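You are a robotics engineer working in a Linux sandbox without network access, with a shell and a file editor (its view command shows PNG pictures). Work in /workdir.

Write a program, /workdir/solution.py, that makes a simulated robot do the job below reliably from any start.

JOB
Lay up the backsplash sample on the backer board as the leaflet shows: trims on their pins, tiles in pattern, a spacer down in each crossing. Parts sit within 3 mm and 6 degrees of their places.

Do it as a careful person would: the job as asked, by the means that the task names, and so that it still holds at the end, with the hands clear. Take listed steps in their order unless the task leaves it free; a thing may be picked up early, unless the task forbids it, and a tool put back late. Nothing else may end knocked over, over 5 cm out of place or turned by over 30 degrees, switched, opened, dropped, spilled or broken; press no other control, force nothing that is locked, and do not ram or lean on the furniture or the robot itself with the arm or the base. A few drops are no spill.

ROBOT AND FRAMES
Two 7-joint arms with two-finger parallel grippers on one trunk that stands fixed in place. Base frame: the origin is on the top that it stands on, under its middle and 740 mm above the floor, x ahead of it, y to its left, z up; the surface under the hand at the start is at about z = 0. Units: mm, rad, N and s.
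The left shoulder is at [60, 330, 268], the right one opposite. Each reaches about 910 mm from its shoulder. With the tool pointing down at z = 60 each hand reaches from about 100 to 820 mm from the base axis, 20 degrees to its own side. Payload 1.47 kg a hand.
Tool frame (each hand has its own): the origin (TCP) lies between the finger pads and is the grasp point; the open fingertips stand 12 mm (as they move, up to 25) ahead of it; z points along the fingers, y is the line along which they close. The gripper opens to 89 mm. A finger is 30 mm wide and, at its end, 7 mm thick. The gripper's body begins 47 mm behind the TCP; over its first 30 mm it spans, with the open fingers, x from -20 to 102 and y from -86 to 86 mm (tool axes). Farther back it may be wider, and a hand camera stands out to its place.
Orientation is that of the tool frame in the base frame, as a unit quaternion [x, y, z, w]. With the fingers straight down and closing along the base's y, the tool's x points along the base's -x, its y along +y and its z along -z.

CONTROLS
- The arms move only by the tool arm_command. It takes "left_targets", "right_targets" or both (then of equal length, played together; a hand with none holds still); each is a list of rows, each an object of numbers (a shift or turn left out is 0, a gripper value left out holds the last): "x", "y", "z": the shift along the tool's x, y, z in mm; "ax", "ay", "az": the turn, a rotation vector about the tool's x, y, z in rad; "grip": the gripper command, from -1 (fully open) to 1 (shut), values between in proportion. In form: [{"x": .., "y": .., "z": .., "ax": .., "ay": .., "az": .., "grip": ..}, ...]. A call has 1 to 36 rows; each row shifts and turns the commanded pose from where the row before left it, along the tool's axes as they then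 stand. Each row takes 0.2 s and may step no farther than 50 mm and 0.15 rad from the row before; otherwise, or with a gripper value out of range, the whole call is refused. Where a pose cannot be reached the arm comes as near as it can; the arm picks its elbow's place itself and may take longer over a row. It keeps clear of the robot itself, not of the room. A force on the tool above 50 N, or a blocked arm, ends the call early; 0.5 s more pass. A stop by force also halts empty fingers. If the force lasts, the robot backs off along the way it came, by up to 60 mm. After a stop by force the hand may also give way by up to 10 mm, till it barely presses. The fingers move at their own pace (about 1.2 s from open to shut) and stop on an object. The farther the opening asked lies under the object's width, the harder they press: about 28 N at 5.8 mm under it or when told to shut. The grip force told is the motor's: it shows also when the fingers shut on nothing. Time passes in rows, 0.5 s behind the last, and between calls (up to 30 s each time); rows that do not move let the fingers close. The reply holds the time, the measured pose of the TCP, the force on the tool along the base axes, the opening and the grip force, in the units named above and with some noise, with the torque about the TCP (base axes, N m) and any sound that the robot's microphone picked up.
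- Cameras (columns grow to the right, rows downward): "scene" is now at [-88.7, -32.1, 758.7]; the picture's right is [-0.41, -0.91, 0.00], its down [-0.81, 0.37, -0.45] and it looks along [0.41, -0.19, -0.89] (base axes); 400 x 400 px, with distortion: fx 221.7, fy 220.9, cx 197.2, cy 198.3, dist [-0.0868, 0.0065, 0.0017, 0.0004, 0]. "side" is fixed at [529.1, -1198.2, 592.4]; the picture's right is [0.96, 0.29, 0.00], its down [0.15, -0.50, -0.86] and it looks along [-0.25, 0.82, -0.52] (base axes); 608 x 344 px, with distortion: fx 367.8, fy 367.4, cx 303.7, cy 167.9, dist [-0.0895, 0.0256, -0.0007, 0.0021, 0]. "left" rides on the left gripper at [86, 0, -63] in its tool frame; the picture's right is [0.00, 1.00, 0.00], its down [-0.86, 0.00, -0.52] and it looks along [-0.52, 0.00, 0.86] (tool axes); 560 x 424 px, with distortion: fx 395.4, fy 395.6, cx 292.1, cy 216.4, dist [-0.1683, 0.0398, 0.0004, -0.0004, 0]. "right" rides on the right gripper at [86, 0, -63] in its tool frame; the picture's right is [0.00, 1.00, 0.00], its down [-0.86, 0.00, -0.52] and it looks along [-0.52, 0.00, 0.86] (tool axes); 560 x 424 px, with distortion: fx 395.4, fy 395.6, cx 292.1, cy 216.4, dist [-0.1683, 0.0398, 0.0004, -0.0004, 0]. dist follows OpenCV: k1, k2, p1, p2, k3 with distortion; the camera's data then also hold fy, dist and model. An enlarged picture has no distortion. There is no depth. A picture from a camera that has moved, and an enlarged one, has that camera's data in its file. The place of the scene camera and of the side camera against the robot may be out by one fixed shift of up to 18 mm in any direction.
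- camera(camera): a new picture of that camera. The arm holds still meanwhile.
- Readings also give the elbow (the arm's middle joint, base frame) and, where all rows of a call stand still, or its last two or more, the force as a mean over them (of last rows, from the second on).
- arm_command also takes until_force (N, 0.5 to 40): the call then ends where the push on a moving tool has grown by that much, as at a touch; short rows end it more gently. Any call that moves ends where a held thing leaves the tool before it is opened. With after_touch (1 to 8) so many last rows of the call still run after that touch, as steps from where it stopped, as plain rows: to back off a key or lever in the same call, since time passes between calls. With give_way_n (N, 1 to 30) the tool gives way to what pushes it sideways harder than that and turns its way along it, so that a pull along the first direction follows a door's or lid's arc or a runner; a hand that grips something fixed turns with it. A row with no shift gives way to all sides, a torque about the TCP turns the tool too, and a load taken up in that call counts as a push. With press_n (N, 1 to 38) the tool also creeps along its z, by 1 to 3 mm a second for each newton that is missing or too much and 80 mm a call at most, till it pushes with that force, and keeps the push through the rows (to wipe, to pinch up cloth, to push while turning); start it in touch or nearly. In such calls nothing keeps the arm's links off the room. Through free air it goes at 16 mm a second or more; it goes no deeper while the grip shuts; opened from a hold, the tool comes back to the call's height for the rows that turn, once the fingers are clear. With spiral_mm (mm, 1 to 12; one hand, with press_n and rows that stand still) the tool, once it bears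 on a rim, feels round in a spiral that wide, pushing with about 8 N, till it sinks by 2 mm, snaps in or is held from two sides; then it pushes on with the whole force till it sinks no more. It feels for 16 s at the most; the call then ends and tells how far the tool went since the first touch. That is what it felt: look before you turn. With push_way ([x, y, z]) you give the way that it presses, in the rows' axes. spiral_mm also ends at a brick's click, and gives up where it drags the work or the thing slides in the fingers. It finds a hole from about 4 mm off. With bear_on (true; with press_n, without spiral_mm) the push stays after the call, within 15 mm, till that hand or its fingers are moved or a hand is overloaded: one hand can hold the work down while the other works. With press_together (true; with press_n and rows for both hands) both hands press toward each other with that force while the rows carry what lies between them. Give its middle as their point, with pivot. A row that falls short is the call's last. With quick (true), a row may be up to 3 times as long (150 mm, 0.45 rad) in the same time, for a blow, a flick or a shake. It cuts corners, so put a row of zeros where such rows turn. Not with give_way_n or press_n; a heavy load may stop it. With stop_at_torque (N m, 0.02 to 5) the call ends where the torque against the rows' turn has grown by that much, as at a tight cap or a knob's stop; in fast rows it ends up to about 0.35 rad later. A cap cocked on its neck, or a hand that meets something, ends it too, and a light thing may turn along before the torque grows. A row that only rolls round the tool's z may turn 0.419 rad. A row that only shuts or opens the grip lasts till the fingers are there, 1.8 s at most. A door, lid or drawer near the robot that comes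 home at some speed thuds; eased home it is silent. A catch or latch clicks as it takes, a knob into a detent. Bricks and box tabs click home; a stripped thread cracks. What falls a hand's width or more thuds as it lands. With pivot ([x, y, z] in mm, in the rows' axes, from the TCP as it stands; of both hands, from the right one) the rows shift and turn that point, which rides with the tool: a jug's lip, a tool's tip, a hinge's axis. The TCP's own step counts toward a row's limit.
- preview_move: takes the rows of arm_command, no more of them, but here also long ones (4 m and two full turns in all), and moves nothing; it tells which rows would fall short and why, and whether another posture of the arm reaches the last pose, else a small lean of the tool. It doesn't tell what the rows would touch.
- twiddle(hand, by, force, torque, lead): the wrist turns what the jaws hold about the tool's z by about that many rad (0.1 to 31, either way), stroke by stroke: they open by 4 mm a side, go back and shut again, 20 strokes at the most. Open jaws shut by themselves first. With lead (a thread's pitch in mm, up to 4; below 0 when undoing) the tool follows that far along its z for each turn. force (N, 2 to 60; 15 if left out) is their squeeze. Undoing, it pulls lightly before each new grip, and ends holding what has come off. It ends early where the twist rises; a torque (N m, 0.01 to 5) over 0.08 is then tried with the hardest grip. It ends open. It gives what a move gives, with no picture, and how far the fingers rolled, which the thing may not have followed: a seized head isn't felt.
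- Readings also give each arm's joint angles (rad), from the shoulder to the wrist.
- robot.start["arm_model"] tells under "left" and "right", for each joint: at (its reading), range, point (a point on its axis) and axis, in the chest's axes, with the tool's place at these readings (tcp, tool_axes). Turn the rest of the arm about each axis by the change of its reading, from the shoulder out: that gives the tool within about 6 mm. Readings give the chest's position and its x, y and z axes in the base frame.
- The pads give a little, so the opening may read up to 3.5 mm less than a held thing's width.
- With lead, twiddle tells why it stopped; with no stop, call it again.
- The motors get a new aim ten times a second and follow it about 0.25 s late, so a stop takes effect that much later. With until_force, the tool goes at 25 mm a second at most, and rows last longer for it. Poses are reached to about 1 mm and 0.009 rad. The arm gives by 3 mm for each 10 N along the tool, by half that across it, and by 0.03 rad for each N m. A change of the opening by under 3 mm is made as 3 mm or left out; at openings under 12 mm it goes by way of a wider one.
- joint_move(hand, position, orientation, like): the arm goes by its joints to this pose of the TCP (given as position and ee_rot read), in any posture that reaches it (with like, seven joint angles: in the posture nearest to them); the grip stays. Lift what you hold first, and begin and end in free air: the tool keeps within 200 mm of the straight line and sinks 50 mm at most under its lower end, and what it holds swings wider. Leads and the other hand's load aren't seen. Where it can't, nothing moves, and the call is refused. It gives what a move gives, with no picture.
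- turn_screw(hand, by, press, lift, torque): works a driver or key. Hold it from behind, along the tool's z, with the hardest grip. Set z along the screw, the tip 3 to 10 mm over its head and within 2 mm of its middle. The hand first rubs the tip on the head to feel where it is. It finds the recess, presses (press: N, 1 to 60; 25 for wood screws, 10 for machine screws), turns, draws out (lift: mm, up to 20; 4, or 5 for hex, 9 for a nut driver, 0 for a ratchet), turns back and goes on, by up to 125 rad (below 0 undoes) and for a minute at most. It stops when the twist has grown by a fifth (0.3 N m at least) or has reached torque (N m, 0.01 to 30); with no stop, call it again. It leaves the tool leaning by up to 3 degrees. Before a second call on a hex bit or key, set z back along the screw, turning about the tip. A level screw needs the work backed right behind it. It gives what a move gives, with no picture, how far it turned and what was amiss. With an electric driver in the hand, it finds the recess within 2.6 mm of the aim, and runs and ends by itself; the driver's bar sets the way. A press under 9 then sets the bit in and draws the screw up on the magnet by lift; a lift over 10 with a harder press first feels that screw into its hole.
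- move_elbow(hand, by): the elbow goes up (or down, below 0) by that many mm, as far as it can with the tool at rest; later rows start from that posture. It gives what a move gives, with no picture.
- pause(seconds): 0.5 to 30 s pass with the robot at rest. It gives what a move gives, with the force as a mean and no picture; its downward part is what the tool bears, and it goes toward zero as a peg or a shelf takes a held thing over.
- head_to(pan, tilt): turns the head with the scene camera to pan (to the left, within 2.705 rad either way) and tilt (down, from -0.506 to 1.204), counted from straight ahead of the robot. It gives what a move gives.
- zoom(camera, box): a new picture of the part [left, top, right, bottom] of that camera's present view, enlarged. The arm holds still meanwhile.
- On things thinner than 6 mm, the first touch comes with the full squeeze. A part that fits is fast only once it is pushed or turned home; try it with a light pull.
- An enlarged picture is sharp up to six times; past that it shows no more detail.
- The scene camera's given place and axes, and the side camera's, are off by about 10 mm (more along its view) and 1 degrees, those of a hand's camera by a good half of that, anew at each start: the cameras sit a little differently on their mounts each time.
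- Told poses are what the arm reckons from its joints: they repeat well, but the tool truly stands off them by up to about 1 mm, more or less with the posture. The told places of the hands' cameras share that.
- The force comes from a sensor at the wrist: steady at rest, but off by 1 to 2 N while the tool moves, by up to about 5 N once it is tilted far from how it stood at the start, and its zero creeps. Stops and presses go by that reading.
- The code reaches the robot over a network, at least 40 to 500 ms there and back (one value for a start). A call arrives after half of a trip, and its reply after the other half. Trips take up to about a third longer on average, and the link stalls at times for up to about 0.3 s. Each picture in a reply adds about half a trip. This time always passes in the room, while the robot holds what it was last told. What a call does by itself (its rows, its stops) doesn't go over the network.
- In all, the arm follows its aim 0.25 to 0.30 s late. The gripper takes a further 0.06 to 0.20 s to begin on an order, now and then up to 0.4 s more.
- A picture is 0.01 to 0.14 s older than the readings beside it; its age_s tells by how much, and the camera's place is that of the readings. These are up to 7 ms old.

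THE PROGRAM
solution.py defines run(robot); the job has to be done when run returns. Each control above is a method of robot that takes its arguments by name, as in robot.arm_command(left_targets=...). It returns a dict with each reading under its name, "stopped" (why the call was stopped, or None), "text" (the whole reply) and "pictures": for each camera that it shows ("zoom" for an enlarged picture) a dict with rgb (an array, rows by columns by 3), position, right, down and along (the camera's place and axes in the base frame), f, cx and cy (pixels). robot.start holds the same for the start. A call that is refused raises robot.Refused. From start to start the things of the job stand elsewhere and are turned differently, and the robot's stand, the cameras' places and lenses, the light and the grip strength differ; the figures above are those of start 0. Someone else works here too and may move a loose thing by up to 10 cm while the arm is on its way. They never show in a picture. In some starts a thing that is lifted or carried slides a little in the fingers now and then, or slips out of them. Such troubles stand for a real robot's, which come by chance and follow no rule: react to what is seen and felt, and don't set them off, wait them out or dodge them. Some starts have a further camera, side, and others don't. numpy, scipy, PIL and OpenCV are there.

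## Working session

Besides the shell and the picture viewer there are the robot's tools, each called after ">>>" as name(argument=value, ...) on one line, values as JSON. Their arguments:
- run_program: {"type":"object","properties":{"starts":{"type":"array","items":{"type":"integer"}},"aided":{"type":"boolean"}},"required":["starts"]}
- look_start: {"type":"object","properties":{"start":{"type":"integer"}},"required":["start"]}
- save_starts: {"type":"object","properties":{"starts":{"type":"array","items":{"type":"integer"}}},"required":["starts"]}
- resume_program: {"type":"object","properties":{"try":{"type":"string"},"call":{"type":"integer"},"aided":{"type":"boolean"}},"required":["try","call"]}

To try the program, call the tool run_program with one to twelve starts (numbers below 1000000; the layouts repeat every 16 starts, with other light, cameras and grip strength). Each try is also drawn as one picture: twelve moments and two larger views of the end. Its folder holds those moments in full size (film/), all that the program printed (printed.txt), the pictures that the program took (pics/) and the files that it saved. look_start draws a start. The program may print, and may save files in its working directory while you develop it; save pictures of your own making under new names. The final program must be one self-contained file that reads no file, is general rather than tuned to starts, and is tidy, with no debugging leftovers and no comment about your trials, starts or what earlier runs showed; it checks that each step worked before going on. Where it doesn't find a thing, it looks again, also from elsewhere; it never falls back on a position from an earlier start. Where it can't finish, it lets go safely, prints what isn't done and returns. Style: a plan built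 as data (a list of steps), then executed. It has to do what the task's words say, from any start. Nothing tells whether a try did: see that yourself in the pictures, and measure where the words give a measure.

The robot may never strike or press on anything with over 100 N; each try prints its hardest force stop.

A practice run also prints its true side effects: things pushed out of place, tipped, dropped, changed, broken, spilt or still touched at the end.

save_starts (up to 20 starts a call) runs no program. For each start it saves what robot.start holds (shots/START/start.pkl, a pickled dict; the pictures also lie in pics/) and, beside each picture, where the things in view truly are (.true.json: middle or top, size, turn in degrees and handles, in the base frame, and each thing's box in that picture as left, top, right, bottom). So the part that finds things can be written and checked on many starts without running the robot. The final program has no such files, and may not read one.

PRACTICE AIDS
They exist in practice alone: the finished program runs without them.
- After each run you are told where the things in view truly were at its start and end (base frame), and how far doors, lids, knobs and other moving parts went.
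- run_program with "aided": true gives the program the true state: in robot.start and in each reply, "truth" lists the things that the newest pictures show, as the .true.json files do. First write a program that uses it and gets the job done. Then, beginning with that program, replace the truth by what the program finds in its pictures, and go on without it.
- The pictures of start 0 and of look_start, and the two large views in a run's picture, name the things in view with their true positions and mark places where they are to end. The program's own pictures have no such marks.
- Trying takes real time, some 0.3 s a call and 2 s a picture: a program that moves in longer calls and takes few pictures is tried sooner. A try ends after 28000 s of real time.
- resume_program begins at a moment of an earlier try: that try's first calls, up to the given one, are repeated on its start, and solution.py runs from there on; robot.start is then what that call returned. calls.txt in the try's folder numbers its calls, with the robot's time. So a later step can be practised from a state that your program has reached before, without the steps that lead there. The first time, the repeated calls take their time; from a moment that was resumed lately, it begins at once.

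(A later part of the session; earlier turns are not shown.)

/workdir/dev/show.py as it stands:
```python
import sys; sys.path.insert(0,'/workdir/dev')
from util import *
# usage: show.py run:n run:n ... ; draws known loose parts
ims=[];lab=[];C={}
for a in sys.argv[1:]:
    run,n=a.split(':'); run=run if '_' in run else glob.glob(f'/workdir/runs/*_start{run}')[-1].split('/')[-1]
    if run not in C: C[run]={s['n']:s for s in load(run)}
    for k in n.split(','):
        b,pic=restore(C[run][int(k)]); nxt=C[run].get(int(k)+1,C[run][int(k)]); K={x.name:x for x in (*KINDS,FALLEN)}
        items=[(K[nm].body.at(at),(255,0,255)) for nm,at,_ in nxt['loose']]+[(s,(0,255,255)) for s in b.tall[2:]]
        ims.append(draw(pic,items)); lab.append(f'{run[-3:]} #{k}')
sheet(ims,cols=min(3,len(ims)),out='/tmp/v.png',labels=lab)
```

```bash
cd /workdir; for s in 209 213 210 212 214 215; do echo "## $s"; grep -a "=====\|SETBACK\|DOUBT \['\|drag \|PREVIEW\|STOP\|ODD\|REFOUND\|-----" runs/017_start$s/log.txt | grep -av "STOP.*touch\|until_force" | grep -av -- "-----" | sed -e 's/ \[cpu.*//' -e 's/ q \[[^]]*\]//' -e 's/lay =====/==/' -e 's/: (.*) misfit//' | cut -c1-130 | awk '{printf "%s; ", $0} END{print ""}' | sed -e 's/  */ /g' -e 's/ c[0-9]*\]/]/g'| cut -c1-5200; done
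```

```text
## 209
[ 133.3] measure ODD #24 blue liner (358.3,-673.8,-1.6 y168.8 tilt-3.6,-1.3); [ 152.6] == left trim 0.95; [ 174.1] == right trim 0.70; [ 205.9] == left white tile of row 1 0.89; [ 262.4] == right white tile of row 1 0.45; [ 294.7] == middle green tile of row 1 0.39; [ 328.6] == left green tile of row 2 0.82; [ 368.8] == right green tile of row 2 1.00; [ 400.9] == middle white tile of row 2 0.85; [ 447.0] drag blue liner [-0.44 -0.98] (343.5,-81.7,48.6 y-89.8); [ 451.9] == left blue liner of row 3 0.56; [ 490.1] == right blue liner of row 3 0.20; [ 523.3] == middle blue liner of row 3 0.81; [ 559.6] drag white tile [ 1.06 -0.68] (389.4,-80.1,48.6 y-89.6); [ 565.7] drag white tile [ 1.24 -0.19] (388.9,-79.9,48.6 y-89.5); [ 573.2] drag white tile [ 1.5 -0.54] (389.3,-79.7,48.6 y-89.5); [ 579.8] == left white tile of row 4 1.49; [ 682.0] == right white tile of row 4 0.56; [ 727.3] drag green tile [ 0.49 -1.02] (390.0,-188.9,48.6 y-90.1); [ 733.4] drag green tile [ 0.08 -1.12] (390.1,-189.3,48.6 y-89.9); [ 741.5] drag green tile [-1.11 -1.03] (390.0,-190.5,48.6 y-89.7); [ 746.7] == middle green tile of row 4 1.35; [ 787.7] == left spacer over row 1 2.37; [ 812.7] SETBACK the left hand did not get where it was sent; [ 821.5] measure ODD #146 spacer (266.0,-244.9,21.0 y5.5); [ 840.7] . arm_c l 13 (270.2,-244.0,77.3 y179.9) w 13.7 F [0.0, 0.9, -0.6] STOP stopped in row 13 (left hand): the force ; [ 840.7] SETBACK the left hand did not get where it was sent; [ 857.7] measure ODD #150 spacer (272.6,-249.0,21.0 y-1.3); [ 862.0] measure ODD #152 spacer (270.9,-246.1,12.0 y86.9); [ 887.2] SETBACK the left hand did not get where it was sent; [ 911.5] measure ODD #156 fallen spacer (294.2,-255.9,21.0 y13.2); [ 916.9] measure ODD #158 fallen spacer (294.2,-256.2,21.0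 y10.6); [ 954.0] == right spacer over row 1 1.80; [ 977.2] == left spacer over row 2 1.03; [1007.5] == right spacer over row 2 0.63; [1030.2] == left spacer over row 3 0.94; [1030.2] SETBACK no spacer can be brought to its place; [1041.5] measure ODD #182 spacer (299.8,-246.3,21.0 y38.3); [1058.1] measure ODD #186 fallen spacer (301.3,-240.5,21.0 y79.7); [1064.5] measure ODD #187 fallen spacer (301.5,-240.4,21.0 y83.2); [1066.3] drag fallen spacer [-29.34 -6.27] (301.5,-240.4,72.6 y83.2); [1074.2] SETBACK the fallen spacer is not where it was; [1076.2] measure ODD #189 fallen spacer (302.2,-240.0,21.0 y80.2); [1081.0] measure ODD #191 fallen spacer (300.1,-239.7,21.0 y68.5); [1088.5] measure ODD #192 fallen spacer (300.2,-241.0,21.0 y72.6); [1090.4] drag fallen spacer [-27.88 11.07] (300.0,-241.6,72.6 y162.6); [1098.2] SETBACK the fallen spacer is not where it was; [1220.1] measure ODD #213 spacer (302.9,-239.0,12.0 y0.8); [1235.3] doubtful_steps DOUBT ['left spacer over row 2']; [1240.6] SETBACK no spacer can be brought to its place; [1344.6] measure ODD #234 fallen spacer (301.2,-236.4,21.0 y83.0); [1361.1] SETBACK no spacer can be brought to its place; [1432.5] measure ODD #253 fallen spacer (303.3,-237.9,21.0 y91.3); [1447.9] SETBACK no spacer can be brought to its place; [1538.5] measure ODD #275 fallen spacer (299.9,-237.9,21.0 y60.5); [1548.8] measure ODD #277 fallen spacer (301.7,-238.5,21.0 y79.1); [1562.7] SETBACK no spacer can be brought to its place; [1684.5] measure ODD #300 fallen spacer (302.4,-239.5,21.0 y90.6); [1697.6] SETBACK no spacer can be brought to its place; [1924.6] measure ODD #336 fallen spacer (302.9,-237.6,21.0 y90.9); [1936.4] SETBACK no spacer can be brought to its place; [2004.3] measure ODD #352 fallen spacer (300.1,-238.4,21.0 y61.5);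 [2013.9] measure ODD #354 fallen spacer (302.3,-238.8,21.0 y79.3); [2027.6] SETBACK no spacer can be brought to its place; 
## 213
[ 108.2] drag trim [-30.21 -33.35] (37.5,-215.0,41.5 y71.2 tilt-0.0,20.1); [ 138.1] == left trim 0.74; [ 152.3] drag trim [-43.96 9.61] (-3.4,175.9,41.5 y-113.1 tilt-0.0,20.1); [ 165.7] drag trim [-45. -0.56] (28.5,163.3,41.5 y-65.8 tilt0.0,20.1); [ 196.7] == right trim 0.42; [ 234.3] == left white tile of row 1 0.55; [ 247.8] . arm_c l 21 (656.3,46.5,68.8 y-80.3) w 43.2 F [0.1, 0.2, 0.1] STOP stopped in row 5 (left hand): the held thing; [ 247.8] SETBACK the left hand did not get where it was sent; [ 286.9] == right white tile of row 1 0.81; [ 329.1] == middle green tile of row 1 0.27; [ 362.5] == left green tile of row 2 0.79; [ 400.6] drag green tile [-0.11 1.14] (312.7,8.7,48.6 y0.6); [ 405.4] == right green tile of row 2 1.04; [ 447.8] == middle white tile of row 2 0.49; [ 481.4] == left blue liner of row 3 0.79; [ 514.2] == right blue liner of row 3 0.76; [ 548.4] drag blue liner [-0.04 -1.42] (421.7,-38.4,48.6 y-179.2); [ 554.2] drag blue liner [ 0.62 -1.38] (422.4,-38.4,48.6 y-179.4); [ 559.0] == middle blue liner of row 3 1.18; [ 564.9] drag white tile [ 68.82 -12.8 ] (789.2,85.5,38.5 y-18.8 tilt0.0,-20.1); [ 605.7] == left white tile of row 4 0.52; [ 605.7] SETBACK no white tile can be brought to its place; [ 636.2] SETBACK no white tile can be brought to its place; [ 663.5] SETBACK no white tile can be brought to its place; [ 689.7] doubtful_steps DOUBT ['right green tile of row 2']; [ 693.5] SETBACK no white tile can be brought to its place; [ 698.6] measure ODD #145 fallen spacer (303.7,-176.9,0.0 y81.8); [ 718.5] SETBACK no white tile can be brought to its place; [ 722.5] measure ODD #153 white tile (501.8,29.1,22.5 y91.5 tilt-1.7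,2.7); [ 728.2] SETBACK no white tile can be brought to its place; [ 757.4] SETBACK no white tile can be brought to its place; [ 762.0] measure ODD #165 white tile (501.6,26.7,23.6 y91.3 tilt-2.7,3.8); [ 767.9] SETBACK no white tile can be brought to its place; [ 801.4] doubtful_steps DOUBT ['right green tile of row 2']; [ 805.0] SETBACK no white tile can be brought to its place; [ 843.8] doubtful_steps DOUBT ['right green tile of row 2']; [ 853.9] drag green tile [-0.1 -1.64] (312.8,6.0,48.6 y0.8); [ 858.8] SETBACK the green tile does not lie where it was put; 
## 210
[ 83.8] measure ODD #11 fallen spacer (469.0,-38.2,0.0 y-65.5); [ 149.1] == left trim 0.52; [ 170.5] == right trim 0.70; [ 181.1] measure ODD #29 white tile (131.0,-83.9,4.5 y88.1 tilt-13.4,-0.4); [ 181.1] SETBACK the white tile is not where it was; [ 190.1] measure ODD #31 white tile (142.6,-114.4,12.8 y88.5 tilt-2.8,0.3); [ 231.7] == left white tile of row 1 0.38; [ 249.4] measure ODD #41 white tile (127.4,-113.0,4.5 y86.4 tilt2.0,-6.6); [ 249.4] SETBACK the white tile is not where it was; [ 311.4] == right white tile of row 1 0.67; [ 347.5] == middle green tile of row 1 0.88; [ 380.8] == left green tile of row 2 0.64; [ 417.9] == right green tile of row 2 0.43; [ 458.5] == middle white tile of row 2 0.49; [ 499.7] == left blue liner of row 3 0.34; [ 533.2] == right blue liner of row 3 0.35; [ 570.0] == middle blue liner of row 3 0.20; [ 590.5] . arm_c r 26 (386.8,-319.7,69.1 y-104.5) w 43.2 F [0.4, -0.5, -1.1] STOP stopped in row 15 (right hand): the hel; [ 590.5] SETBACK the right hand did not get where it was sent; [ 593.5] measure ODD #108 white tile (377.5,-363.5,20.7 y73.4 tilt-2.5,9.3); [ 618.0] measure ODD #112 white tile (376.8,-363.4,22.2 y73.2 tilt-3.0,10.1); [ 621.2] measure ODD #113 white tile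 (376.7,-363.4,22.3 y73.2 tilt-3.0,10.1); [ 648.0] == left white tile of row 4 0.10; [ 743.8] == right white tile of row 4 0.24; [ 793.6] == middle green tile of row 4 0.26; [ 826.8] == left spacer over row 1 0.43; [ 857.6] == right spacer over row 1 0.75; [ 885.5] SETBACK the left hand did not get where it was sent; [ 894.1] measure ODD #152 spacer (316.7,-154.4,21.0 y-0.3); [ 925.4] . arm_c r 16 (320.7,-153.8,77.2 y-1.3 tilt-0.0,0.5) w 13.9 F [0.4, -0.3, 0.5] STOP stopped in row 16 (right hand; [ 925.4] SETBACK the right hand did not get where it was sent; [ 942.6] measure ODD #156 spacer (322.9,-158.6,21.0 y85.9); [ 946.9] measure ODD #158 spacer (319.8,-155.3,12.0 y-5.4); [ 967.9] SETBACK the right hand did not get where it was sent; [ 984.3] measure ODD #162 spacer (322.0,-154.1,12.0 y89.3); [ 988.9] measure ODD #164 spacer (321.4,-153.9,12.0 y89.0); [ 991.7] doubtful_steps DOUBT ['middle blue liner of row 3']; [ 998.2] drag blue liner [-1.39 -3.93] (342.7,-174.6,48.6 y-62.5); [1006.4] drag blue liner [ 0.35 -1.74] (340.5,-172.8,48.6 y-47.4); [1029.7] . arm_c r 16 (320.1,-154.4,77.2 y-45.8) w 13.9 F [1.4, -0.3, 0.7] STOP stopped in row 16 (right hand): the force; [1029.7] SETBACK the right hand did not get where it was sent; [1044.7] measure ODD #172 spacer (323.1,-156.9,21.0 y1.7); [1049.1] measure ODD #174 spacer (320.7,-153.9,12.0 y87.1); [1079.4] SETBACK the right hand did not get where it was sent; [1098.9] measure ODD #178 spacer (323.6,-156.7,21.0 y-0.3); [1103.4] measure ODD #180 spacer (320.7,-153.0,12.0 y-1.7); [1106.1] doubtful_steps DOUBT ['middle blue liner of row 3']; [1114.1] drag blue liner [-0.36 -5.17] (343.9,-173.6,48.6 y132.0); [1142.6] SETBACK the right hand did not get where it was sent; [1165.5] measure ODD #187 spacer (323.5,-158.6,21.0 y-3.6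); [1169.9] measure ODD #189 spacer (320.6,-155.0,12.0 y-6.2); [1172.7] doubtful_steps DOUBT ['middle blue liner of row 3']; [1179.4] drag blue liner [-0.43 -3.97] (342.7,-173.6,48.6 y-48.5); [1188.8] drag blue liner [0.47 1.34] (335.9,-244.6,48.6 y-92.9); [1196.6] drag blue liner [ 0.59 -1.28] (340.0,-172.5,48.6 y-47.8); [1225.5] SETBACK the right hand did not get where it was sent; [1242.6] measure ODD #198 spacer (322.4,-152.9,12.0 y-1.2); [1247.2] measure ODD #200 spacer (325.8,-160.0,21.0 y-1.7); [1250.3] doubtful_steps DOUBT ['left blue liner of row 3', 'middle blue liner of row 3']; [1255.9] SETBACK the blue liner does not lie where it was put; [1260.1] measure ODD #204 spacer (322.1,-152.9,12.0 y3.8); [1262.6] measure ODD #205 blue liner (342.5,-99.1,12.0 y89.1); [1265.1] doubtful_steps DOUBT ['middle blue liner of row 3']; [1271.2] drag blue liner [-0.05 -4.19] (342.9,-173.2,48.6 y86.0); [1277.9] drag blue liner [-0.59 2.56] (334.7,-245.6,48.6 y86.7); [1284.7] drag blue liner [ 0.74 -3.81] (342.6,-172.4,48.6 y86.5); [1291.4] drag blue liner [-0.33 1.86] (335.4,-245.4,48.6 y87.0); [1298.1] drag blue liner [ 0.77 -2.75] (341.5,-172.4,48.6 y86.7); [1311.2] drag blue liner [ 1.79 -1.99] (342.3,-99.2,48.6 y-91.5); [1317.6] drag blue liner [ 0.04 -1.19] (341.4,-100.9,48.6 y-91.1); [1322.9] == left blue liner of row 3 0.69; [1342.6] SETBACK the right hand did not get where it was sent; [1359.4] measure ODD #220 spacer (322.1,-153.3,12.0 y-5.1); [1363.8] measure ODD #222 spacer (322.1,-153.2,12.0 y80.8); [1366.7] doubtful_steps DOUBT ['middle blue liner of row 3']; [1377.3] drag blue liner [-0.74 -4.74] (343.5,-173.9,48.6 y175.9); [1384.8] drag blue liner [ 0.15 -2.12] (340.9,-173.0,48.6 y176.8); [1397.1] drag blue liner [-0.09 1.58] (335.7,-245.1,48.6 y-62.8); [1409.5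] drag blue liner [ 0.04 -2.44] (341.2,-173.1,48.6 y-62.6); [1439.1] SETBACK the right hand did not get where it was sent; 
## 212
[ 120.3] == left trim 0.79; [ 143.4] == right trim 0.62; [ 178.2] SETBACK the white tile does not lie where it was put; [ 186.2] measure ODD #35 white tile (241.3,-181.1,12.0 y90.1); [ 199.4] SETBACK the white tile does not lie where it was put; [ 268.6] SETBACK the white tile does not go down; [ 285.4] measure ODD #56 white tile (241.2,-181.5,12.0 y90.0); [ 349.4] SETBACK the white tile does not go down; [ 365.2] measure ODD #73 white tile (241.5,-181.2,12.0 y90.2); [ 371.1] measure ODD #76 white tile (241.7,-179.8,12.0 y89.9); [ 378.8] measure ODD #78 white tile (242.6,-180.2,15.5 y90.1 tilt-12.4,-0.3); [ 399.3] drag white tile [21.39 21.04] (241.1,-180.4,48.6 y44.9); [ 436.8] == left white tile of row 1 0.50; [ 484.9] SETBACK the white tile does not lie where it was put; [ 494.0] measure ODD #99 fallen spacer (476.8,-395.0,0.0 y-141.3); [ 553.2] SETBACK the white tile does not go down; [ 574.5] measure ODD #112 white tile (240.3,-399.5,12.0 y90.3); [ 584.5] measure ODD #115 white tile (241.7,-398.8,12.0 y90.4); [ 595.0] SETBACK the white tile does not lie where it was put; [ 659.2] SETBACK the white tile does not go down; [ 680.4] measure ODD #133 white tile (240.7,-399.3,12.0 y90.3); [ 690.5] measure ODD #136 white tile (241.9,-399.1,12.0 y90.4); [ 700.1] drag white tile [-21.2 21.23] (240.6,-398.7,50.5 y0.4 tilt-0.0,20.1); [ 738.5] SETBACK the white tile does not lie where it was put; [ 751.7] measure ODD #150 white tile (241.9,-398.6,12.0 y90.1); [ 762.4] drag white tile [-21.08 21.34] (240.7,-398.8,50.5 y45.2 tilt-0.0,20.1); [ 799.4] SETBACK the white tile does not lie where it was put; [ 817.5] SETBACK the white tile is not where it was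; [ 888.4] SETBACK the white tile does not go down; [ 979.8] SETBACK the white tile does not go down; [1061.1] SETBACK the white tile does not go down; 
## 214
[ 77.2] measure ODD #13 fallen spacer (473.0,-283.1,0.0 y125.6); [ 130.2] == left trim 0.25; [ 155.8] == right trim 0.90; [ 188.4] == left white tile of row 1 0.83; [ 242.1] == right white tile of row 1 0.92; [ 249.3] SETBACK the green tile is not where it was; [ 292.9] == middle green tile of row 1 0.49; [ 325.0] == left green tile of row 2 0.34; [ 365.4] == right green tile of row 2 0.46; [ 403.1] == middle white tile of row 2 0.81; [ 442.9] == left blue liner of row 3 0.60; [ 476.1] == right blue liner of row 3 0.76; [ 506.4] == middle blue liner of row 3 0.48; [ 540.4] == left white tile of row 4 0.34; [ 546.5] drag white tile [24.57 17.22] (12.1,133.3,38.5 y11.9 tilt-0.0,20.1); [ 633.0] == right white tile of row 4 0.17; [ 667.2] == middle green tile of row 4 0.46; [ 699.9] == left spacer over row 1 0.93; [ 718.7] == right spacer over row 1 1.41; [ 740.0] == left spacer over row 2 2.33; [ 760.2] == right spacer over row 2 0.90; [ 785.7] == left spacer over row 3 1.08; [ 815.0] == right spacer over row 3 0.89; 
## 215
[ 75.9] measure ODD #7 fallen spacer (461.6,-262.0,0.0 y90.8); [ 75.9] measure ODD #12 fallen spacer (193.7,-160.0,0.0 y-167.3); [ 124.1] == left trim 0.87; [ 145.3] == right trim 0.19; [ 198.3] == left white tile of row 1 0.27; [ 238.3] == right white tile of row 1 0.86; [ 277.5] == middle green tile of row 1 0.26; [ 299.6] . arm_c r 14 (426.1,-174.6,69.6 y-93.1) w 40.0 F [0.8, 0.5, 0.6] STOP stopped in row 5 (right hand): the held th; [ 299.6] SETBACK the right hand did not get where it was sent; [ 320.8] . arm_c r 14 (425.2,-173.6,69.6 y-91.1) w 43.2 F [0.2, 0.2, 0.3] STOP stopped in row 5 (right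 hand): the held th; [ 320.8] SETBACK the right hand did not get where it was sent; [ 361.1] == left green tile of row 2 0.12; [ 394.1] == right green tile of row 2 0.52; [ 414.4] . arm_c r 29 (275.4,-384.8,69.2 y87.1) w 43.6 F [-0.3, 0.2, 0.1] STOP stopped in row 26 (right hand): the held t; [ 414.4] SETBACK the right hand did not get where it was sent; [ 416.8] measure ODD #75 white tile (276.8,-380.8,14.5 y81.0 tilt0.6,-4.7); [ 421.8] measure ODD #77 white tile (277.4,-378.8,16.5 y80.6 tilt-0.7,-5.3); [ 431.4] measure ODD #80 white tile (278.2,-379.1,16.8 y81.0 tilt1.0,-4.3); [ 433.9] measure ODD #81 white tile (278.5,-378.7,16.7 y81.0 tilt0.9,-4.4); [ 454.9] drag white tile [ 0.17 -1.33] (264.8,-386.1,50.5 y92.3 tilt0.0,-20.1); [ 459.8] == middle white tile of row 2 0.67; [ 493.1] drag blue liner [ 0.05 -1.63] (307.2,-277.2,48.6 y-87.5); [ 498.8] drag blue liner [-0.07 -1.15] (306.7,-277.4,48.6 y-87.2); [ 503.4] == left blue liner of row 3 0.46; [ 538.4] drag blue liner [1.12 0.15] (313.6,-492.5,48.6 y92.2); [ 543.0] == right blue liner of row 3 0.84; [ 578.8] drag blue liner [0.72 1.34] (308.3,-384.8,48.6 y91.7); [ 583.4] == middle blue liner of row 3 1.08; [ 619.6] == left white tile of row 4 0.74; [ 669.6] == right white tile of row 4 0.35; [ 689.0] . arm_c r 25 (401.0,-106.9,69.5 y89.1) w 43.2 F [-0.4, 0.5, -0.1] STOP stopped in row 10 (right hand): the held ; [ 689.0] SETBACK the right hand did not get where it was sent; [ 714.5] . arm_c r 21 (408.7,-198.8,69.8 y89.9) w 43.6 F [0.0, 0.4, -0.3] STOP stopped in row 11 (right hand): the held t; [ 714.5] SETBACK the right hand did not get where it was sent; [ 716.9] measure ODD #141 green tile (399.0,-154.7,5.2 y91.7 tilt-0.0,8.1); [ 733.9] measure ODD #146 green tile (398.9,-153.6,5.8 y91.6 tilt-0.2,7.3); [ 736.3]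 measure ODD #147 green tile (398.4,-154.0,6.3 y91.7 tilt0.0,7.3); [ 742.4] . arm_c r 15 (394.6,-178.5,72.3 y-88.5) w 42.8 F [-0.2, -0.2, -0.2] STOP stopped in row 5 (right hand): the held; [ 742.4] SETBACK the right hand did not get where it was sent; [ 744.7] measure ODD #148 green tile (399.3,-155.0,4.4 y97.1 tilt1.6,7.0); [ 744.7] measure ODD #148 green tile (399.3,-155.1,4.6 y97.0 tilt1.7,7.0); [ 760.7] measure ODD #153 green tile (398.3,-156.5,6.0 y96.8 tilt0.8,7.7); [ 760.7] measure ODD #153 fallen spacer (472.6,-267.1,0.0 y-81.7); [ 763.3] measure ODD #154 green tile (398.4,-156.7,6.2 y96.8 tilt0.9,7.4); [ 763.3] measure ODD #154 green tile (398.4,-156.7,6.2 y96.8 tilt1.0,7.4); [ 788.8] drag green tile [1.38 0.35] (355.4,-382.3,48.6 y92.3); [ 793.5] == middle green tile of row 4 0.90; [ 821.6] PREVIEW left hand would fall short: row 30, 31, 32, 33, 34 (row 30: the arm would meet the other arm; short by 4.0 m; [ 859.6] == left spacer over row 1 1.56; [ 883.4] == right spacer over row 1 0.75; [ 903.5] == left spacer over row 2 0.66; [ 923.0] == right spacer over row 2 0.57; [ 944.9] == left spacer over row 3 0.32; [1008.3] SETBACK the spacer has slid too far in the fingers; [1042.0] SETBACK the spacer has moved; [1081.4] == right spacer over row 3 0.47; 
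```

```bash
cd /workdir && V=1 W=200 dev/L 017_start210 868 935 | cut -c1-210
```

```text
[ 868.0 c627] . arm_c l 1 (483.8,-171.0,66.4 y42.9) w 25.7 F [-0.6, 0.0, 0.5] 
[ 868.0 c628] picture #149 left
[ 868.0 c628] note wanted (483.1,-170.4,0.0 y-2.1) #149 green:0 white:0 blue :0 trim:0 space:4
[ 871.8 c629] . arm_c l 10 (482.7,-170.1,37.3 y42.8) w 25.7 F [-0.5, -0.1, 0.6] {'until_force': 5} 
[ 871.8 c629] feel_down by 28.0 short 0.2
[ 873.6 c630] . arm_c l 1 (483.1,-170.9,37.6 y42.9) w 13.9 F [-0.4, -0.1, 0.5] 
[ 873.6 c630] pick_up spacer (483.1,-170.4,0.0 y-2.1) hold (0.0,0.0,37.6 y45.0) w 13.9
[ 876.4 c631] . arm_c l 11 (319.9,-154.5,64.6 y43.9) w 13.9 F [-0.5, -0.3, 0.6] 
[ 876.4 c632] picture #150 left
[ 876.4 c632] in_hand #150 hold (-1.8,1.4,37.6 y44.2) 57/58 pin43
[ 876.4 c632] fit_board #150 hits 221/247 pin46 d [-0.18 0.68 0.43 0.07 -0.2 0.15]
[ 876.4 c632] line_up goal (319.0,-154.7,49.2 y42.8) from (319.9,-154.5,64.6 y43.9)
[ 877.8 c633] . arm_c l 1 (318.8,-154.4,61.3 y42.9) w 13.9 F [-0.5, -0.1, 0.5] 
[ 879.6 c634] . arm_c l 6 (319.3,-154.6,49.9 y42.8) w 13.9 F [-1.6, 2.2, 6.6] {'until_force': 7} 
[ 881.3 c635] . pause r 0 (25.6,-728.4,400.1 y-94.9) w 0.0 F [0.4, -0.4, -0.4] 
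[ 881.3 c635] feel_down by 15.0 short 3.7
[ 883.0 c636] . arm_c l 1 (319.2,-154.6,49.8 y42.9) w 17.7 F [-0.5, -0.1, 0.7] 
[ 883.8 c637] . arm_c l 1 (318.6,-154.3,69.8 y42.9) w 17.7 F [-0.5, -0.1, 0.3] 
[ 885.5 c638] . pause r 0 (25.6,-728.4,400.1 y-94.9) w 0.0 F [0.4, -0.4, -0.3] 
[ 885.5 c638] SETBACK the left hand did not get where it was sent
[ 886.3 c639] . arm_c l 1 (318.7,-153.9,100.7 y42.9) w 17.7 F [0.1, -0.3, 0.9] 
[ 888.3 c640] . arm_c l 6 (331.1,-206.1,170.4 y-0.2) w 88.7 F [-0.5, 0.1, 0.7] 
[ 888.3 c640] enter 250 routes -> left cost -12.0 (330.9,-206.1,170.0 y0.0)
[ 888.3 c641] picture #151 left
[ 888.3 c641] fit_board #151 hits 499/645 pin186 d [-1.43 -0.07 -1.56 -0.3 0.62 -0.06]
[ 888.3 c641] note #151 green:0 white:0 blue :0 trim:0 space:3
[ 894.1 c642] . joint l 0 (288.1,-167.6,169.9 y150.2) w 88.7 F [-0.4, -0.1, 0.7] dq 0.09 
[ 894.1 c642] enter 249 routes -> left cost -12.0 (287.7,-167.8,170.0 y150.0)
[ 894.1 c643] picture #152 left
[ 894.1 c643] fit_board #152 hits 481/676 pin158 d [-2.32 1.14 -2.57 0.36 0.73 0.09]
[ 894.1 c643] measure ODD #152 spacer (316.7,-154.4,21.0 y-0.3)
[ 894.1 c643] note #152 green:0 white:0 blue :0 trim:0 space:4
[ 896.9 c644] . arm_c l 3 (287.6,-244.5,169.4 y150.2) w 88.7 F [-0.5, -0.3, 0.4] 
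[ 896.9 c644] enter 250 routes -> left cost -12.0 (287.7,-244.5,170.0 y150.0)
[ 896.9 c645] picture #153 left
[ 896.9 c645] fit_board #153 hits 442/596 pin182 d [-1.77 -1.61 -1.84 -0.62 0.5 -0.01]
[ 896.9 c645] note #153 green:0 white:0 blue :0 trim:0 space:3
[ 896.9 c645] doubtful_steps DOUBT [] [cpu 2.52]
[ 899.2 c646] . joint l 0 (252.0,-151.4,371.6 y150.6) w 88.7 F [0.2, 0.1, 1.1] dq 0.01 
[ 901.8 c647] . joint l 0 (525.7,211.1,383.5 y-108.2 tilt-0.3,1.3) w 88.7 F [-0.4, 0.0, 0.5] dq 0.15 
[ 904.7 c648] . joint l 0 (396.5,613.5,393.9 y-6.5 tilt0.6,1.1) w 88.7 F [-0.4, -0.1, 0.4] dq 0.01 
[ 907.3 c649] . joint l 0 (26.8,728.5,400.1 y94.8) w 88.7 F [-0.4, -0.2, 0.6] dq 0.06 
[ 908.7 c650] . arm_c r 1 (25.6,-728.2,400.2 y-94.9) w 26.0 F [0.6, -0.4, -0.3] 
[ 911.3 c651] . joint r 0 (351.5,-652.9,245.7 y-31.4) w 26.0 F [0.7, -0.3, -0.6] dq 0.02 
[ 913.0 c652] . joint r 0 (462.0,-337.2,100.8 y32.2) w 26.0 F [0.7, 0.0, -0.2] dq 0.36 
[ 913.0 c653] enter 576 routes -> right cost 1.0 (462.6,-337.2,100.0 y32.3) (462.6,-337.2,37.1 y32.3) (462.6,-337.2,82.1 y32.3) (320.1,-154.5,82.1 y-1.2) (320.1,-154.5,64.1 y-1.2) (320.1,-154.5,49.1 y
[ 913.0 c654] picture #154 right
[ 913.0 c654] note wanted (462.8,-336.6,0.0 y33.0) #154 green:0 white:0 blue :0 trim:0 space:3
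[ 915.3 c655] . arm_c r 1 (462.1,-336.7,100.6 y32.9) w 26.0 F [0.8, -0.5, -0.3] 
[ 915.3 c656] enter 192 routes -> right cost 1.0 (462.8,-336.6,100.0 y33.0) (462.8,-336.6,37.1 y33.0) (462.8,-336.6,82.1 y33.0) (320.1,-154.5,82.1 y-1.2) (320.1,-154.5,64.1 y-1.2) (320.1,-154.5,49.1 y
[ 916.3 c657] . arm_c r 1 (462.9,-336.2,65.8 y32.8) w 26.0 F [0.6, -0.3, -0.2] 
[ 916.3 c658] picture #155 right
[ 916.3 c658] note wanted (463.0,-336.5,0.0 y32.5) #155 green:0 white:0 blue :0 trim:0 space:3
[ 919.4 c659] . arm_c r 10 (462.4,-336.9,36.8 y32.8) w 26.0 F [0.4, -0.2, -0.5] {'until_force': 5} 
[ 919.4 c659] feel_down by 28.0 short -0.3
[ 921.4 c660] . arm_c r 1 (462.4,-337.0,36.8 y32.8) w 13.9 F [0.5, -0.3, -0.1] 
[ 921.4 c660] pick_up spacer (463.0,-336.5,0.0 y32.5) hold (0.0,0.0,36.8 y0.0) w 13.9
[ 925.4 c661] . arm_c r 16 (320.7,-153.8,77.2 y-1.3 tilt-0.0,0.5) w 13.9 F [0.4, -0.3, 0.5] STOP stopped in row 16 (right hand): the force on the tool passed its limit at 59 N (the readings are from a
[ 925.4 c661] SETBACK the right hand did not get where it was sent
[ 929.5 c662] . arm_c r 13 (463.7,-334.8,81.8 y33.1) w 13.9 F [0.4, -0.2, -0.4] 
[ 933.6 c663] . arm_c r 18 (463.8,-334.9,36.6 y33.0) w 13.9 F [0.6, -0.2, 0.0] {'until_force': 3} STOP stopped in row 17 (right hand): the force on the tool changed by as much as was asked; the comman
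[ 933.6 c663] feel_down logfail TypeError("<lambda>() got an unexpected keyword argument 'slowly'")
```

```bash
cd /workdir && V=1 W=200 dev/L 017_start209 770 845 | grep -v "joint\|fit_board" | cut -c1-190
```

```text
[ 770.2 c597] . arm_c l 1 (469.4,-103.5,100.1 y46.7) w 25.9 F [-0.4, 1.0, -1.4] 
[ 770.2 c598] enter 192 routes -> left cost 0.7 (468.8,-103.3,100.0 y46.4) (468.8,-103.3,37.1 y46.4) (468.8,-103.3,82.1 y46.4) (269.7,-135.6,82.1 y45.1) (269.7,-135.6,64.1 y45.1) (269.7,-135
[ 771.3 c599] . arm_c l 1 (468.8,-103.2,65.3 y46.7) w 25.9 F [-0.6, 0.8, -1.7] 
[ 771.3 c600] picture #138 left
[ 771.3 c600] note wanted (468.6,-103.4,0.0 y0.1) #138 green:0 white:0 blue :0 trim:0 space:6
[ 772.6 c601] . arm_c l 1 (468.8,-103.2,65.2 y45.3) w 25.9 F [-0.7, 0.8, -1.4] 
[ 775.2 c602] . arm_c l 10 (468.6,-103.3,37.3 y45.3) w 25.9 F [-0.5, 0.9, -1.4] {'until_force': 5} 
[ 775.2 c602] feel_down by 28.0 short 0.2
[ 777.1 c603] . arm_c l 1 (468.7,-103.4,37.6 y45.3) w 13.9 F [-0.3, 0.9, -1.3] 
[ 777.1 c603] pick_up spacer (468.6,-103.4,0.0 y0.1) hold (0.0,-0.0,37.6 y45.0) w 13.9
[ 780.5 c604] . arm_c l 14 (269.7,-136.1,64.6 y45.3) w 13.9 F [-0.6, 0.7, -1.4] 
[ 780.5 c605] picture #139 left
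[ 780.5 c605] in_hand #139 hold (-1.5,1.2,37.6 y44.4) 52/55 pin42
[ 781.5 c606] . arm_c l 1 (271.0,-133.7,68.0 y44.3) w 13.9 F [-0.4, 1.1, -1.6] 
[ 781.5 c607] picture #140 left
[ 781.5 c607] in_hand #140 hold (-1.6,1.2,37.6 y43.8) 52/56 pin41
[ 781.5 c607] line_up goal (270.5,-133.7,52.7 y43.5) from (271.0,-133.7,68.0 y44.3)
[ 782.6 c608] . arm_c l 1 (271.1,-133.4,64.6 y43.6) w 13.9 F [-0.3, 0.8, -1.4] 
[ 783.5 c609] . arm_c l 1 (271.0,-133.8,65.2 y43.6) w 13.9 F [-0.3, 0.8, -1.4] 
[ 785.3 c610] . arm_c l 6 (270.1,-134.1,50.1 y43.6) w 13.9 F [-0.3, 0.9, -1.4] {'until_force': 7} 
[ 785.3 c610] feel_down by 15.0 short 0.4
[ 786.9 c611] . arm_c l 1 (270.0,-134.0,50.0 y43.6) w 18.0 F [-0.7, 0.9, -1.2] 
[ 787.7 c612] . arm_c l 1 (270.1,-133.9,73.8 y43.6) w 18.0 F [-0.4, 1.1, -1.3] 
[ 787.7 c613] picture #141 left
[ 787.7 c613] gauge #141 spacer (-55.9,-41.3,12.0 y0.3) 38/40 pin34
[ 787.7 c613] finish ----- left spacer over row 1
[ 787.7 c613] lay ===== left spacer over row 1: (-55.9,-41.3,12.0 y0.3) misfit 2.37 [cpu 1.25]
[ 788.9 c614] . arm_c l 1 (270.1,-133.6,100.1 y43.6) w 18.0 F [-0.6, 0.7, -1.3] 
[ 790.2 c615] . arm_c l 1 (270.2,-133.9,100.3 y43.6) w 25.9 F [-0.3, 0.8, -1.4] 
[ 792.1 c617] enter 960 routes -> left cost 1.0 (473.1,-61.2,100.0 y16.3) (473.1,-61.2,37.1 y16.3) (473.1,-61.2,82.1 y16.3) (269.7,-243.8,82.1 y0.1) (269.7,-243.8,64.1 y0.1) (269.7,-243.8,49
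[ 792.1 c618] picture #142 left
[ 792.1 c618] note wanted (473.4,-61.3,0.0 y16.5) #142 green:0 white:0 blue :0 trim:0 space:5
[ 793.6 c619] . arm_c l 1 (473.0,-61.3,99.9 y16.3) w 25.9 F [-0.7, 0.7, -1.5] 
[ 793.6 c620] enter 192 routes -> left cost 1.0 (473.4,-61.3,100.0 y16.5) (473.4,-61.3,37.1 y16.5) (473.4,-61.3,82.1 y16.5) (269.7,-243.8,82.1 y0.1) (269.7,-243.8,64.1 y0.1) (269.7,-243.8,49
[ 794.6 c621] . arm_c l 1 (473.7,-60.8,64.5 y16.3) w 25.9 F [-0.5, 0.8, -1.6] 
[ 794.6 c622] picture #143 left
[ 794.6 c622] note wanted (473.4,-61.4,0.0 y16.2) #143 green:0 white:0 blue :0 trim:0 space:5
[ 797.8 c623] . arm_c l 10 (473.4,-61.1,37.3 y16.3) w 25.9 F [-0.7, 0.6, -1.3] {'until_force': 5} 
[ 797.8 c623] feel_down by 28.0 short 0.2
[ 799.8 c624] . arm_c l 1 (473.4,-61.0,37.2 y16.3) w 13.9 F [-0.5, 0.8, -1.3] 
[ 799.8 c624] pick_up spacer (473.4,-61.4,0.0 y16.2) hold (0.0,-0.0,37.2 y-0.0) w 13.9
[ 803.6 c625] . arm_c l 16 (269.7,-244.0,64.9 y0.3) w 13.9 F [-0.5, 0.6, -1.1] 
[ 803.6 c626] picture #144 left
[ 803.6 c626] in_hand #144 hold (-1.2,-0.1,37.2 y1.8) 35/43 pin25
[ 803.6 c626] line_up goal (270.4,-244.9,49.4 y2.3) from (269.7,-244.0,64.9 y0.3)
[ 804.7 c627] . arm_c l 1 (270.0,-244.8,61.6 y2.4) w 13.9 F [-0.6, 0.5, -1.4] 
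[ 806.5 c628] . arm_c l 6 (270.4,-245.3,49.7 y2.3) w 13.9 F [-1.0, 3.0, 4.2] {'until_force': 7} 
[ 808.1 c629] . pause r 0 (26.2,-728.9,399.5 y-95.1) w 13.9 F [0.1, 0.4, -0.1] 
[ 808.1 c629] feel_down by 15.0 short 3.3
[ 810.1 c630] . arm_c l 1 (270.4,-245.3,49.7 y2.3) w 18.0 F [-0.5, 0.7, -1.1] 
[ 810.9 c631] . arm_c l 1 (270.0,-244.9,69.9 y2.3) w 18.0 F [-0.6, 0.7, -1.3] 
[ 812.7 c632] . pause r 0 (26.2,-728.9,399.5 y-95.1) w 13.9 F [0.0, 0.3, -0.1] 
[ 812.7 c632] SETBACK the left hand did not get where it was sent
[ 813.5 c633] . arm_c l 1 (270.3,-244.8,99.6 y2.3) w 18.0 F [-0.6, 0.8, -1.5] 
[ 815.0 c634] . arm_c l 4 (337.0,-186.8,169.9 y-0.1) w 88.8 F [-0.4, 0.8, -1.3] 
[ 815.0 c634] enter 250 routes -> left cost -12.0 (337.5,-187.5,170.0 y0.0)
[ 815.0 c635] picture #145 left
[ 815.0 c635] note #145 green:0 white:0 blue :0 trim:0 space:4
[ 821.5 c637] enter 243 routes -> left cost -10.3 (222.5,-225.8,170.0 y180.0)
[ 821.5 c638] picture #146 left
[ 821.5 c638] measure ODD #146 spacer (266.0,-244.9,21.0 y5.5)
[ 821.5 c638] note #146 green:0 white:0 blue :0 trim:0 space:5
[ 824.7 c639] . arm_c l 4 (335.1,-225.9,170.0 y150.0) w 88.8 F [-0.2, 0.9, -1.4] 
[ 824.7 c639] enter 249 routes -> left cost -12.0 (334.7,-225.8,170.0 y150.0)
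[ 824.7 c640] picture #147 left
[ 824.7 c640] note #147 green:0 white:0 blue :0 trim:0 space:4
[ 824.7 c640] doubtful_steps DOUBT [] [cpu 3.37]
[ 827.6 c641] . arm_c l 5 (459.7,-218.9,100.2 y173.1) w 25.6 F [-0.4, 0.7, -1.1] 
[ 827.6 c642] enter 768 routes -> left cost 0.7 (458.9,-219.2,100.0 y173.0) (458.9,-219.2,37.1 y173.0) (458.9,-219.2,82.1 y173.0) (269.7,-243.8,82.1 y-179.9) (269.7,-243.8,64.1 y-179.9) (269
[ 827.6 c643] picture #148 left
[ 827.6 c643] note wanted (458.2,-219.1,0.0 y-7.1) #148 green:0 white:0 blue :0 trim:0 space:4
[ 829.0 c644] . arm_c l 1 (459.2,-218.6,99.7 y173.0) w 25.6 F [-0.6, 0.9, -1.5] 
[ 829.0 c645] enter 192 routes -> left cost 0.7 (458.2,-219.1,100.0 y172.9) (458.2,-219.1,37.1 y172.9) (458.2,-219.1,82.1 y172.9) (269.7,-243.8,82.1 y-179.9) (269.7,-243.8,64.1 y-179.9) (269
[ 830.7 c646] . arm_c l 1 (458.4,-219.9,66.2 y173.0) w 25.6 F [-0.2, 1.0, -1.2] 
[ 830.7 c647] picture #149 left
[ 830.7 c647] note wanted (458.7,-219.2,0.0 y-5.9) #149 green:0 white:0 blue :0 trim:0 space:4
[ 832.7 c648] . arm_c l 1 (458.6,-218.7,64.5 y174.0) w 25.6 F [-0.1, 0.8, -1.2] 
[ 835.4 c649] . arm_c l 10 (459.0,-218.9,37.2 y174.0) w 25.6 F [-0.4, 0.7, -1.2] {'until_force': 5} 
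[ 835.4 c649] feel_down by 28.0 short 0.1
[ 837.4 c650] . arm_c l 1 (459.0,-218.8,37.0 y174.0) w 13.9 F [-0.3, 0.9, -1.1] 
[ 837.4 c650] pick_up spacer (458.7,-219.2,0.0 y-5.9) hold (0.0,0.0,37.0 y180.0) w 13.9
[ 840.7 c651] . arm_c l 13 (270.2,-244.0,77.3 y179.9) w 13.7 F [0.0, 0.9, -0.6] STOP stopped in row 13 (left hand): the force on the tool passed its limit at 50 N (the readings are from afte
[ 840.7 c651] SETBACK the left hand did not get where it was sent
[ 843.4 c652] . arm_c l 10 (459.2,-220.3,83.2 y172.5) w 13.7 F [-0.1, 1.0, -1.2] 
```

```bash
cd /workdir && W=200 dev/L 017_start212 160 205 | cut -c1-180; python3 dev/show.py 017_start212:31,32,33,34,35,37
```

```text
[ 161.3 c104] picture #28 right
[ 161.3 c104] in_hand #28 hold (1.3,-0.5,24.6 y179.8) 60/62 pin17
[ 161.3 c104] fit_board #28 hits 68/68 pin32 d [ 0.11 -0.35 -0.06 0.09 0.03 -0.03]
[ 161.3 c104] line_up goal (257.0,-180.9,36.7 y-90.0) from (255.4,-182.5,51.4 y-89.7)
[ 164.2 c106] feel_down by 15.0 short 3.1
[ 168.3 c111] picture #29 right
[ 168.3 c111] fit_board #29 hits 126/127 pin66 d [ 0.08 0.09 -0.21 0.23 0.15 -0.07]
[ 168.3 c111] gauge #29 white tile (-109.2,-54.6,12.0 y-0.2) 103/105 pin33
[ 169.5 c113] enter 4 routes -> right cost 0.0 (302.2,-181.1,60.5 y-89.7) (302.2,-181.1,40.5 y-89.7) (283.9,-181.1,40.5 y-89.7)
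[ 171.6 c114] feel_down by 20.0 short 0.2
[ 173.7 c116] picture #30 right
[ 173.7 c116] fit_board #30 hits 90/91 pin42 d [-0.08 -0.14 -0.13 0.04 0.04 -0.01]
[ 173.7 c116] gauge #30 white tile (-109.0,-67.2,12.0 y-0.3) 56/59 pin16
[ 174.9 c118] picture #31 right
[ 174.9 c118] fit_board #31 hits 90/91 pin42 d [-0.06 -0.31 -0.45 0.02 0.05 -0.05]
[ 174.9 c118] gauge #31 white tile (-109.1,-69.2,12.0 y-0.3) 57/59 pin16
[ 175.9 c120] picture #32 right
[ 175.9 c120] fit_board #32 hits 90/92 pin43 d [ 0.07 -0.14 -0.23 0.09 0.07 -0.02]
[ 175.9 c120] gauge #32 white tile (-109.3,-70.1,12.0 y-0.1) 27/29 pin11
[ 178.2 c122] enter 3 routes -> right cost 0.0 (240.6,-156.7,78.0 y-89.6)
[ 178.2 c123] picture #33 right
[ 178.2 c123] fit_board #33 hits 118/125 pin57 d [-0. 0.03 0.06 0.2 0.23 -0.06]
[ 178.2 c123] SETBACK the white tile does not lie where it was put
[ 184.0 c126] enter 250 routes -> right cost -12.0 (332.3,-326.5,170.0 y-30.0)
[ 184.0 c127] picture #34 right
[ 184.0 c127] fit_board #34 hits 513/531 pin229 d [ 0.04 0.08 0.13 -0.06 0.09 -0.04]
[ 184.0 c127] note #34 green:4 white:4 blue :3 trim:0 space:6
[ 186.2 c128] enter 250 routes -> right cost -12.0 (332.3,-249.8,170.0 y30.0)
[ 186.2 c129] picture #35 right
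[ 186.2 c129] fit_board #35 hits 534/595 pin228 d [ 0.17 -0.01 -0.14 -0.13 0.02 -0.06]
[ 186.2 c129] measure ODD #35 white tile (241.3,-181.1,12.0 y90.1)
[ 186.2 c129] note #35 green:4 white:5 blue :3 trim:0 space:6
[ 189.8 c130] enter 250 routes -> right cost -12.0 (294.0,-249.8,170.0 y150.0)
[ 189.8 c131] picture #36 right
[ 189.8 c131] fit_board #36 hits 607/638 pin240 d [-0.16 -0.11 -0.44 0.05 0.04 -0.07]
[ 189.8 c131] note #36 green:4 white:5 blue :3 trim:0 space:6
[ 191.9 c132] enter 250 routes -> right cost -11.8 (370.6,-326.5,170.0 y120.0)
[ 191.9 c133] picture #37 right
[ 191.9 c133] fit_board #37 hits 485/497 pin223 d [-0.05 -0.16 0.14 0.03 0.07 -0.05]
[ 191.9 c133] note #37 green:4 white:5 blue :3 trim:0 space:6
[ 191.9 c133] doubtful_steps DOUBT [] [cpu 1.86]
[ 198.3 c134] enter 3 routes -> right cost 0.0 (240.6,-156.7,78.0 y-89.6)
[ 198.3 c135] picture #38 right
[ 198.3 c135] fit_board #38 hits 133/139 pin62 d [-0.03 -0.06 0.14 0.19 0.18 -0.05]
[ 198.3 c135] gauge #38 white tile (-109.8,-70.0,12.0 y-0.2) 44/44 pin0
[ 199.4 c136] enter 3 routes -> right cost 0.0 (240.6,-156.7,78.0 y-89.6)
[ 199.4 c137] picture #39 right
[ 199.4 c137] fit_board #39 hits 133/140 pin61 d [-0.01 -0.1 0.16 0.22 0.12 -0.08]
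[ 199.4 c137] SETBACK the white tile does not lie where it was put
[ 203.3 c139] enter 250 routes -> right cost -12.0 (332.3,-326.5,170.0 y-30.0)
[ 203.3 c140] picture #40 right
[ 203.3 c140] fit_board #40 hits 509/526 pin225 d [ 0.1 -0.03 -0.09 -0.06 0.09 -0.04]
[ 203.3 c140] note #40 green:4 white:5 blue :3 trim:0 space:6
```

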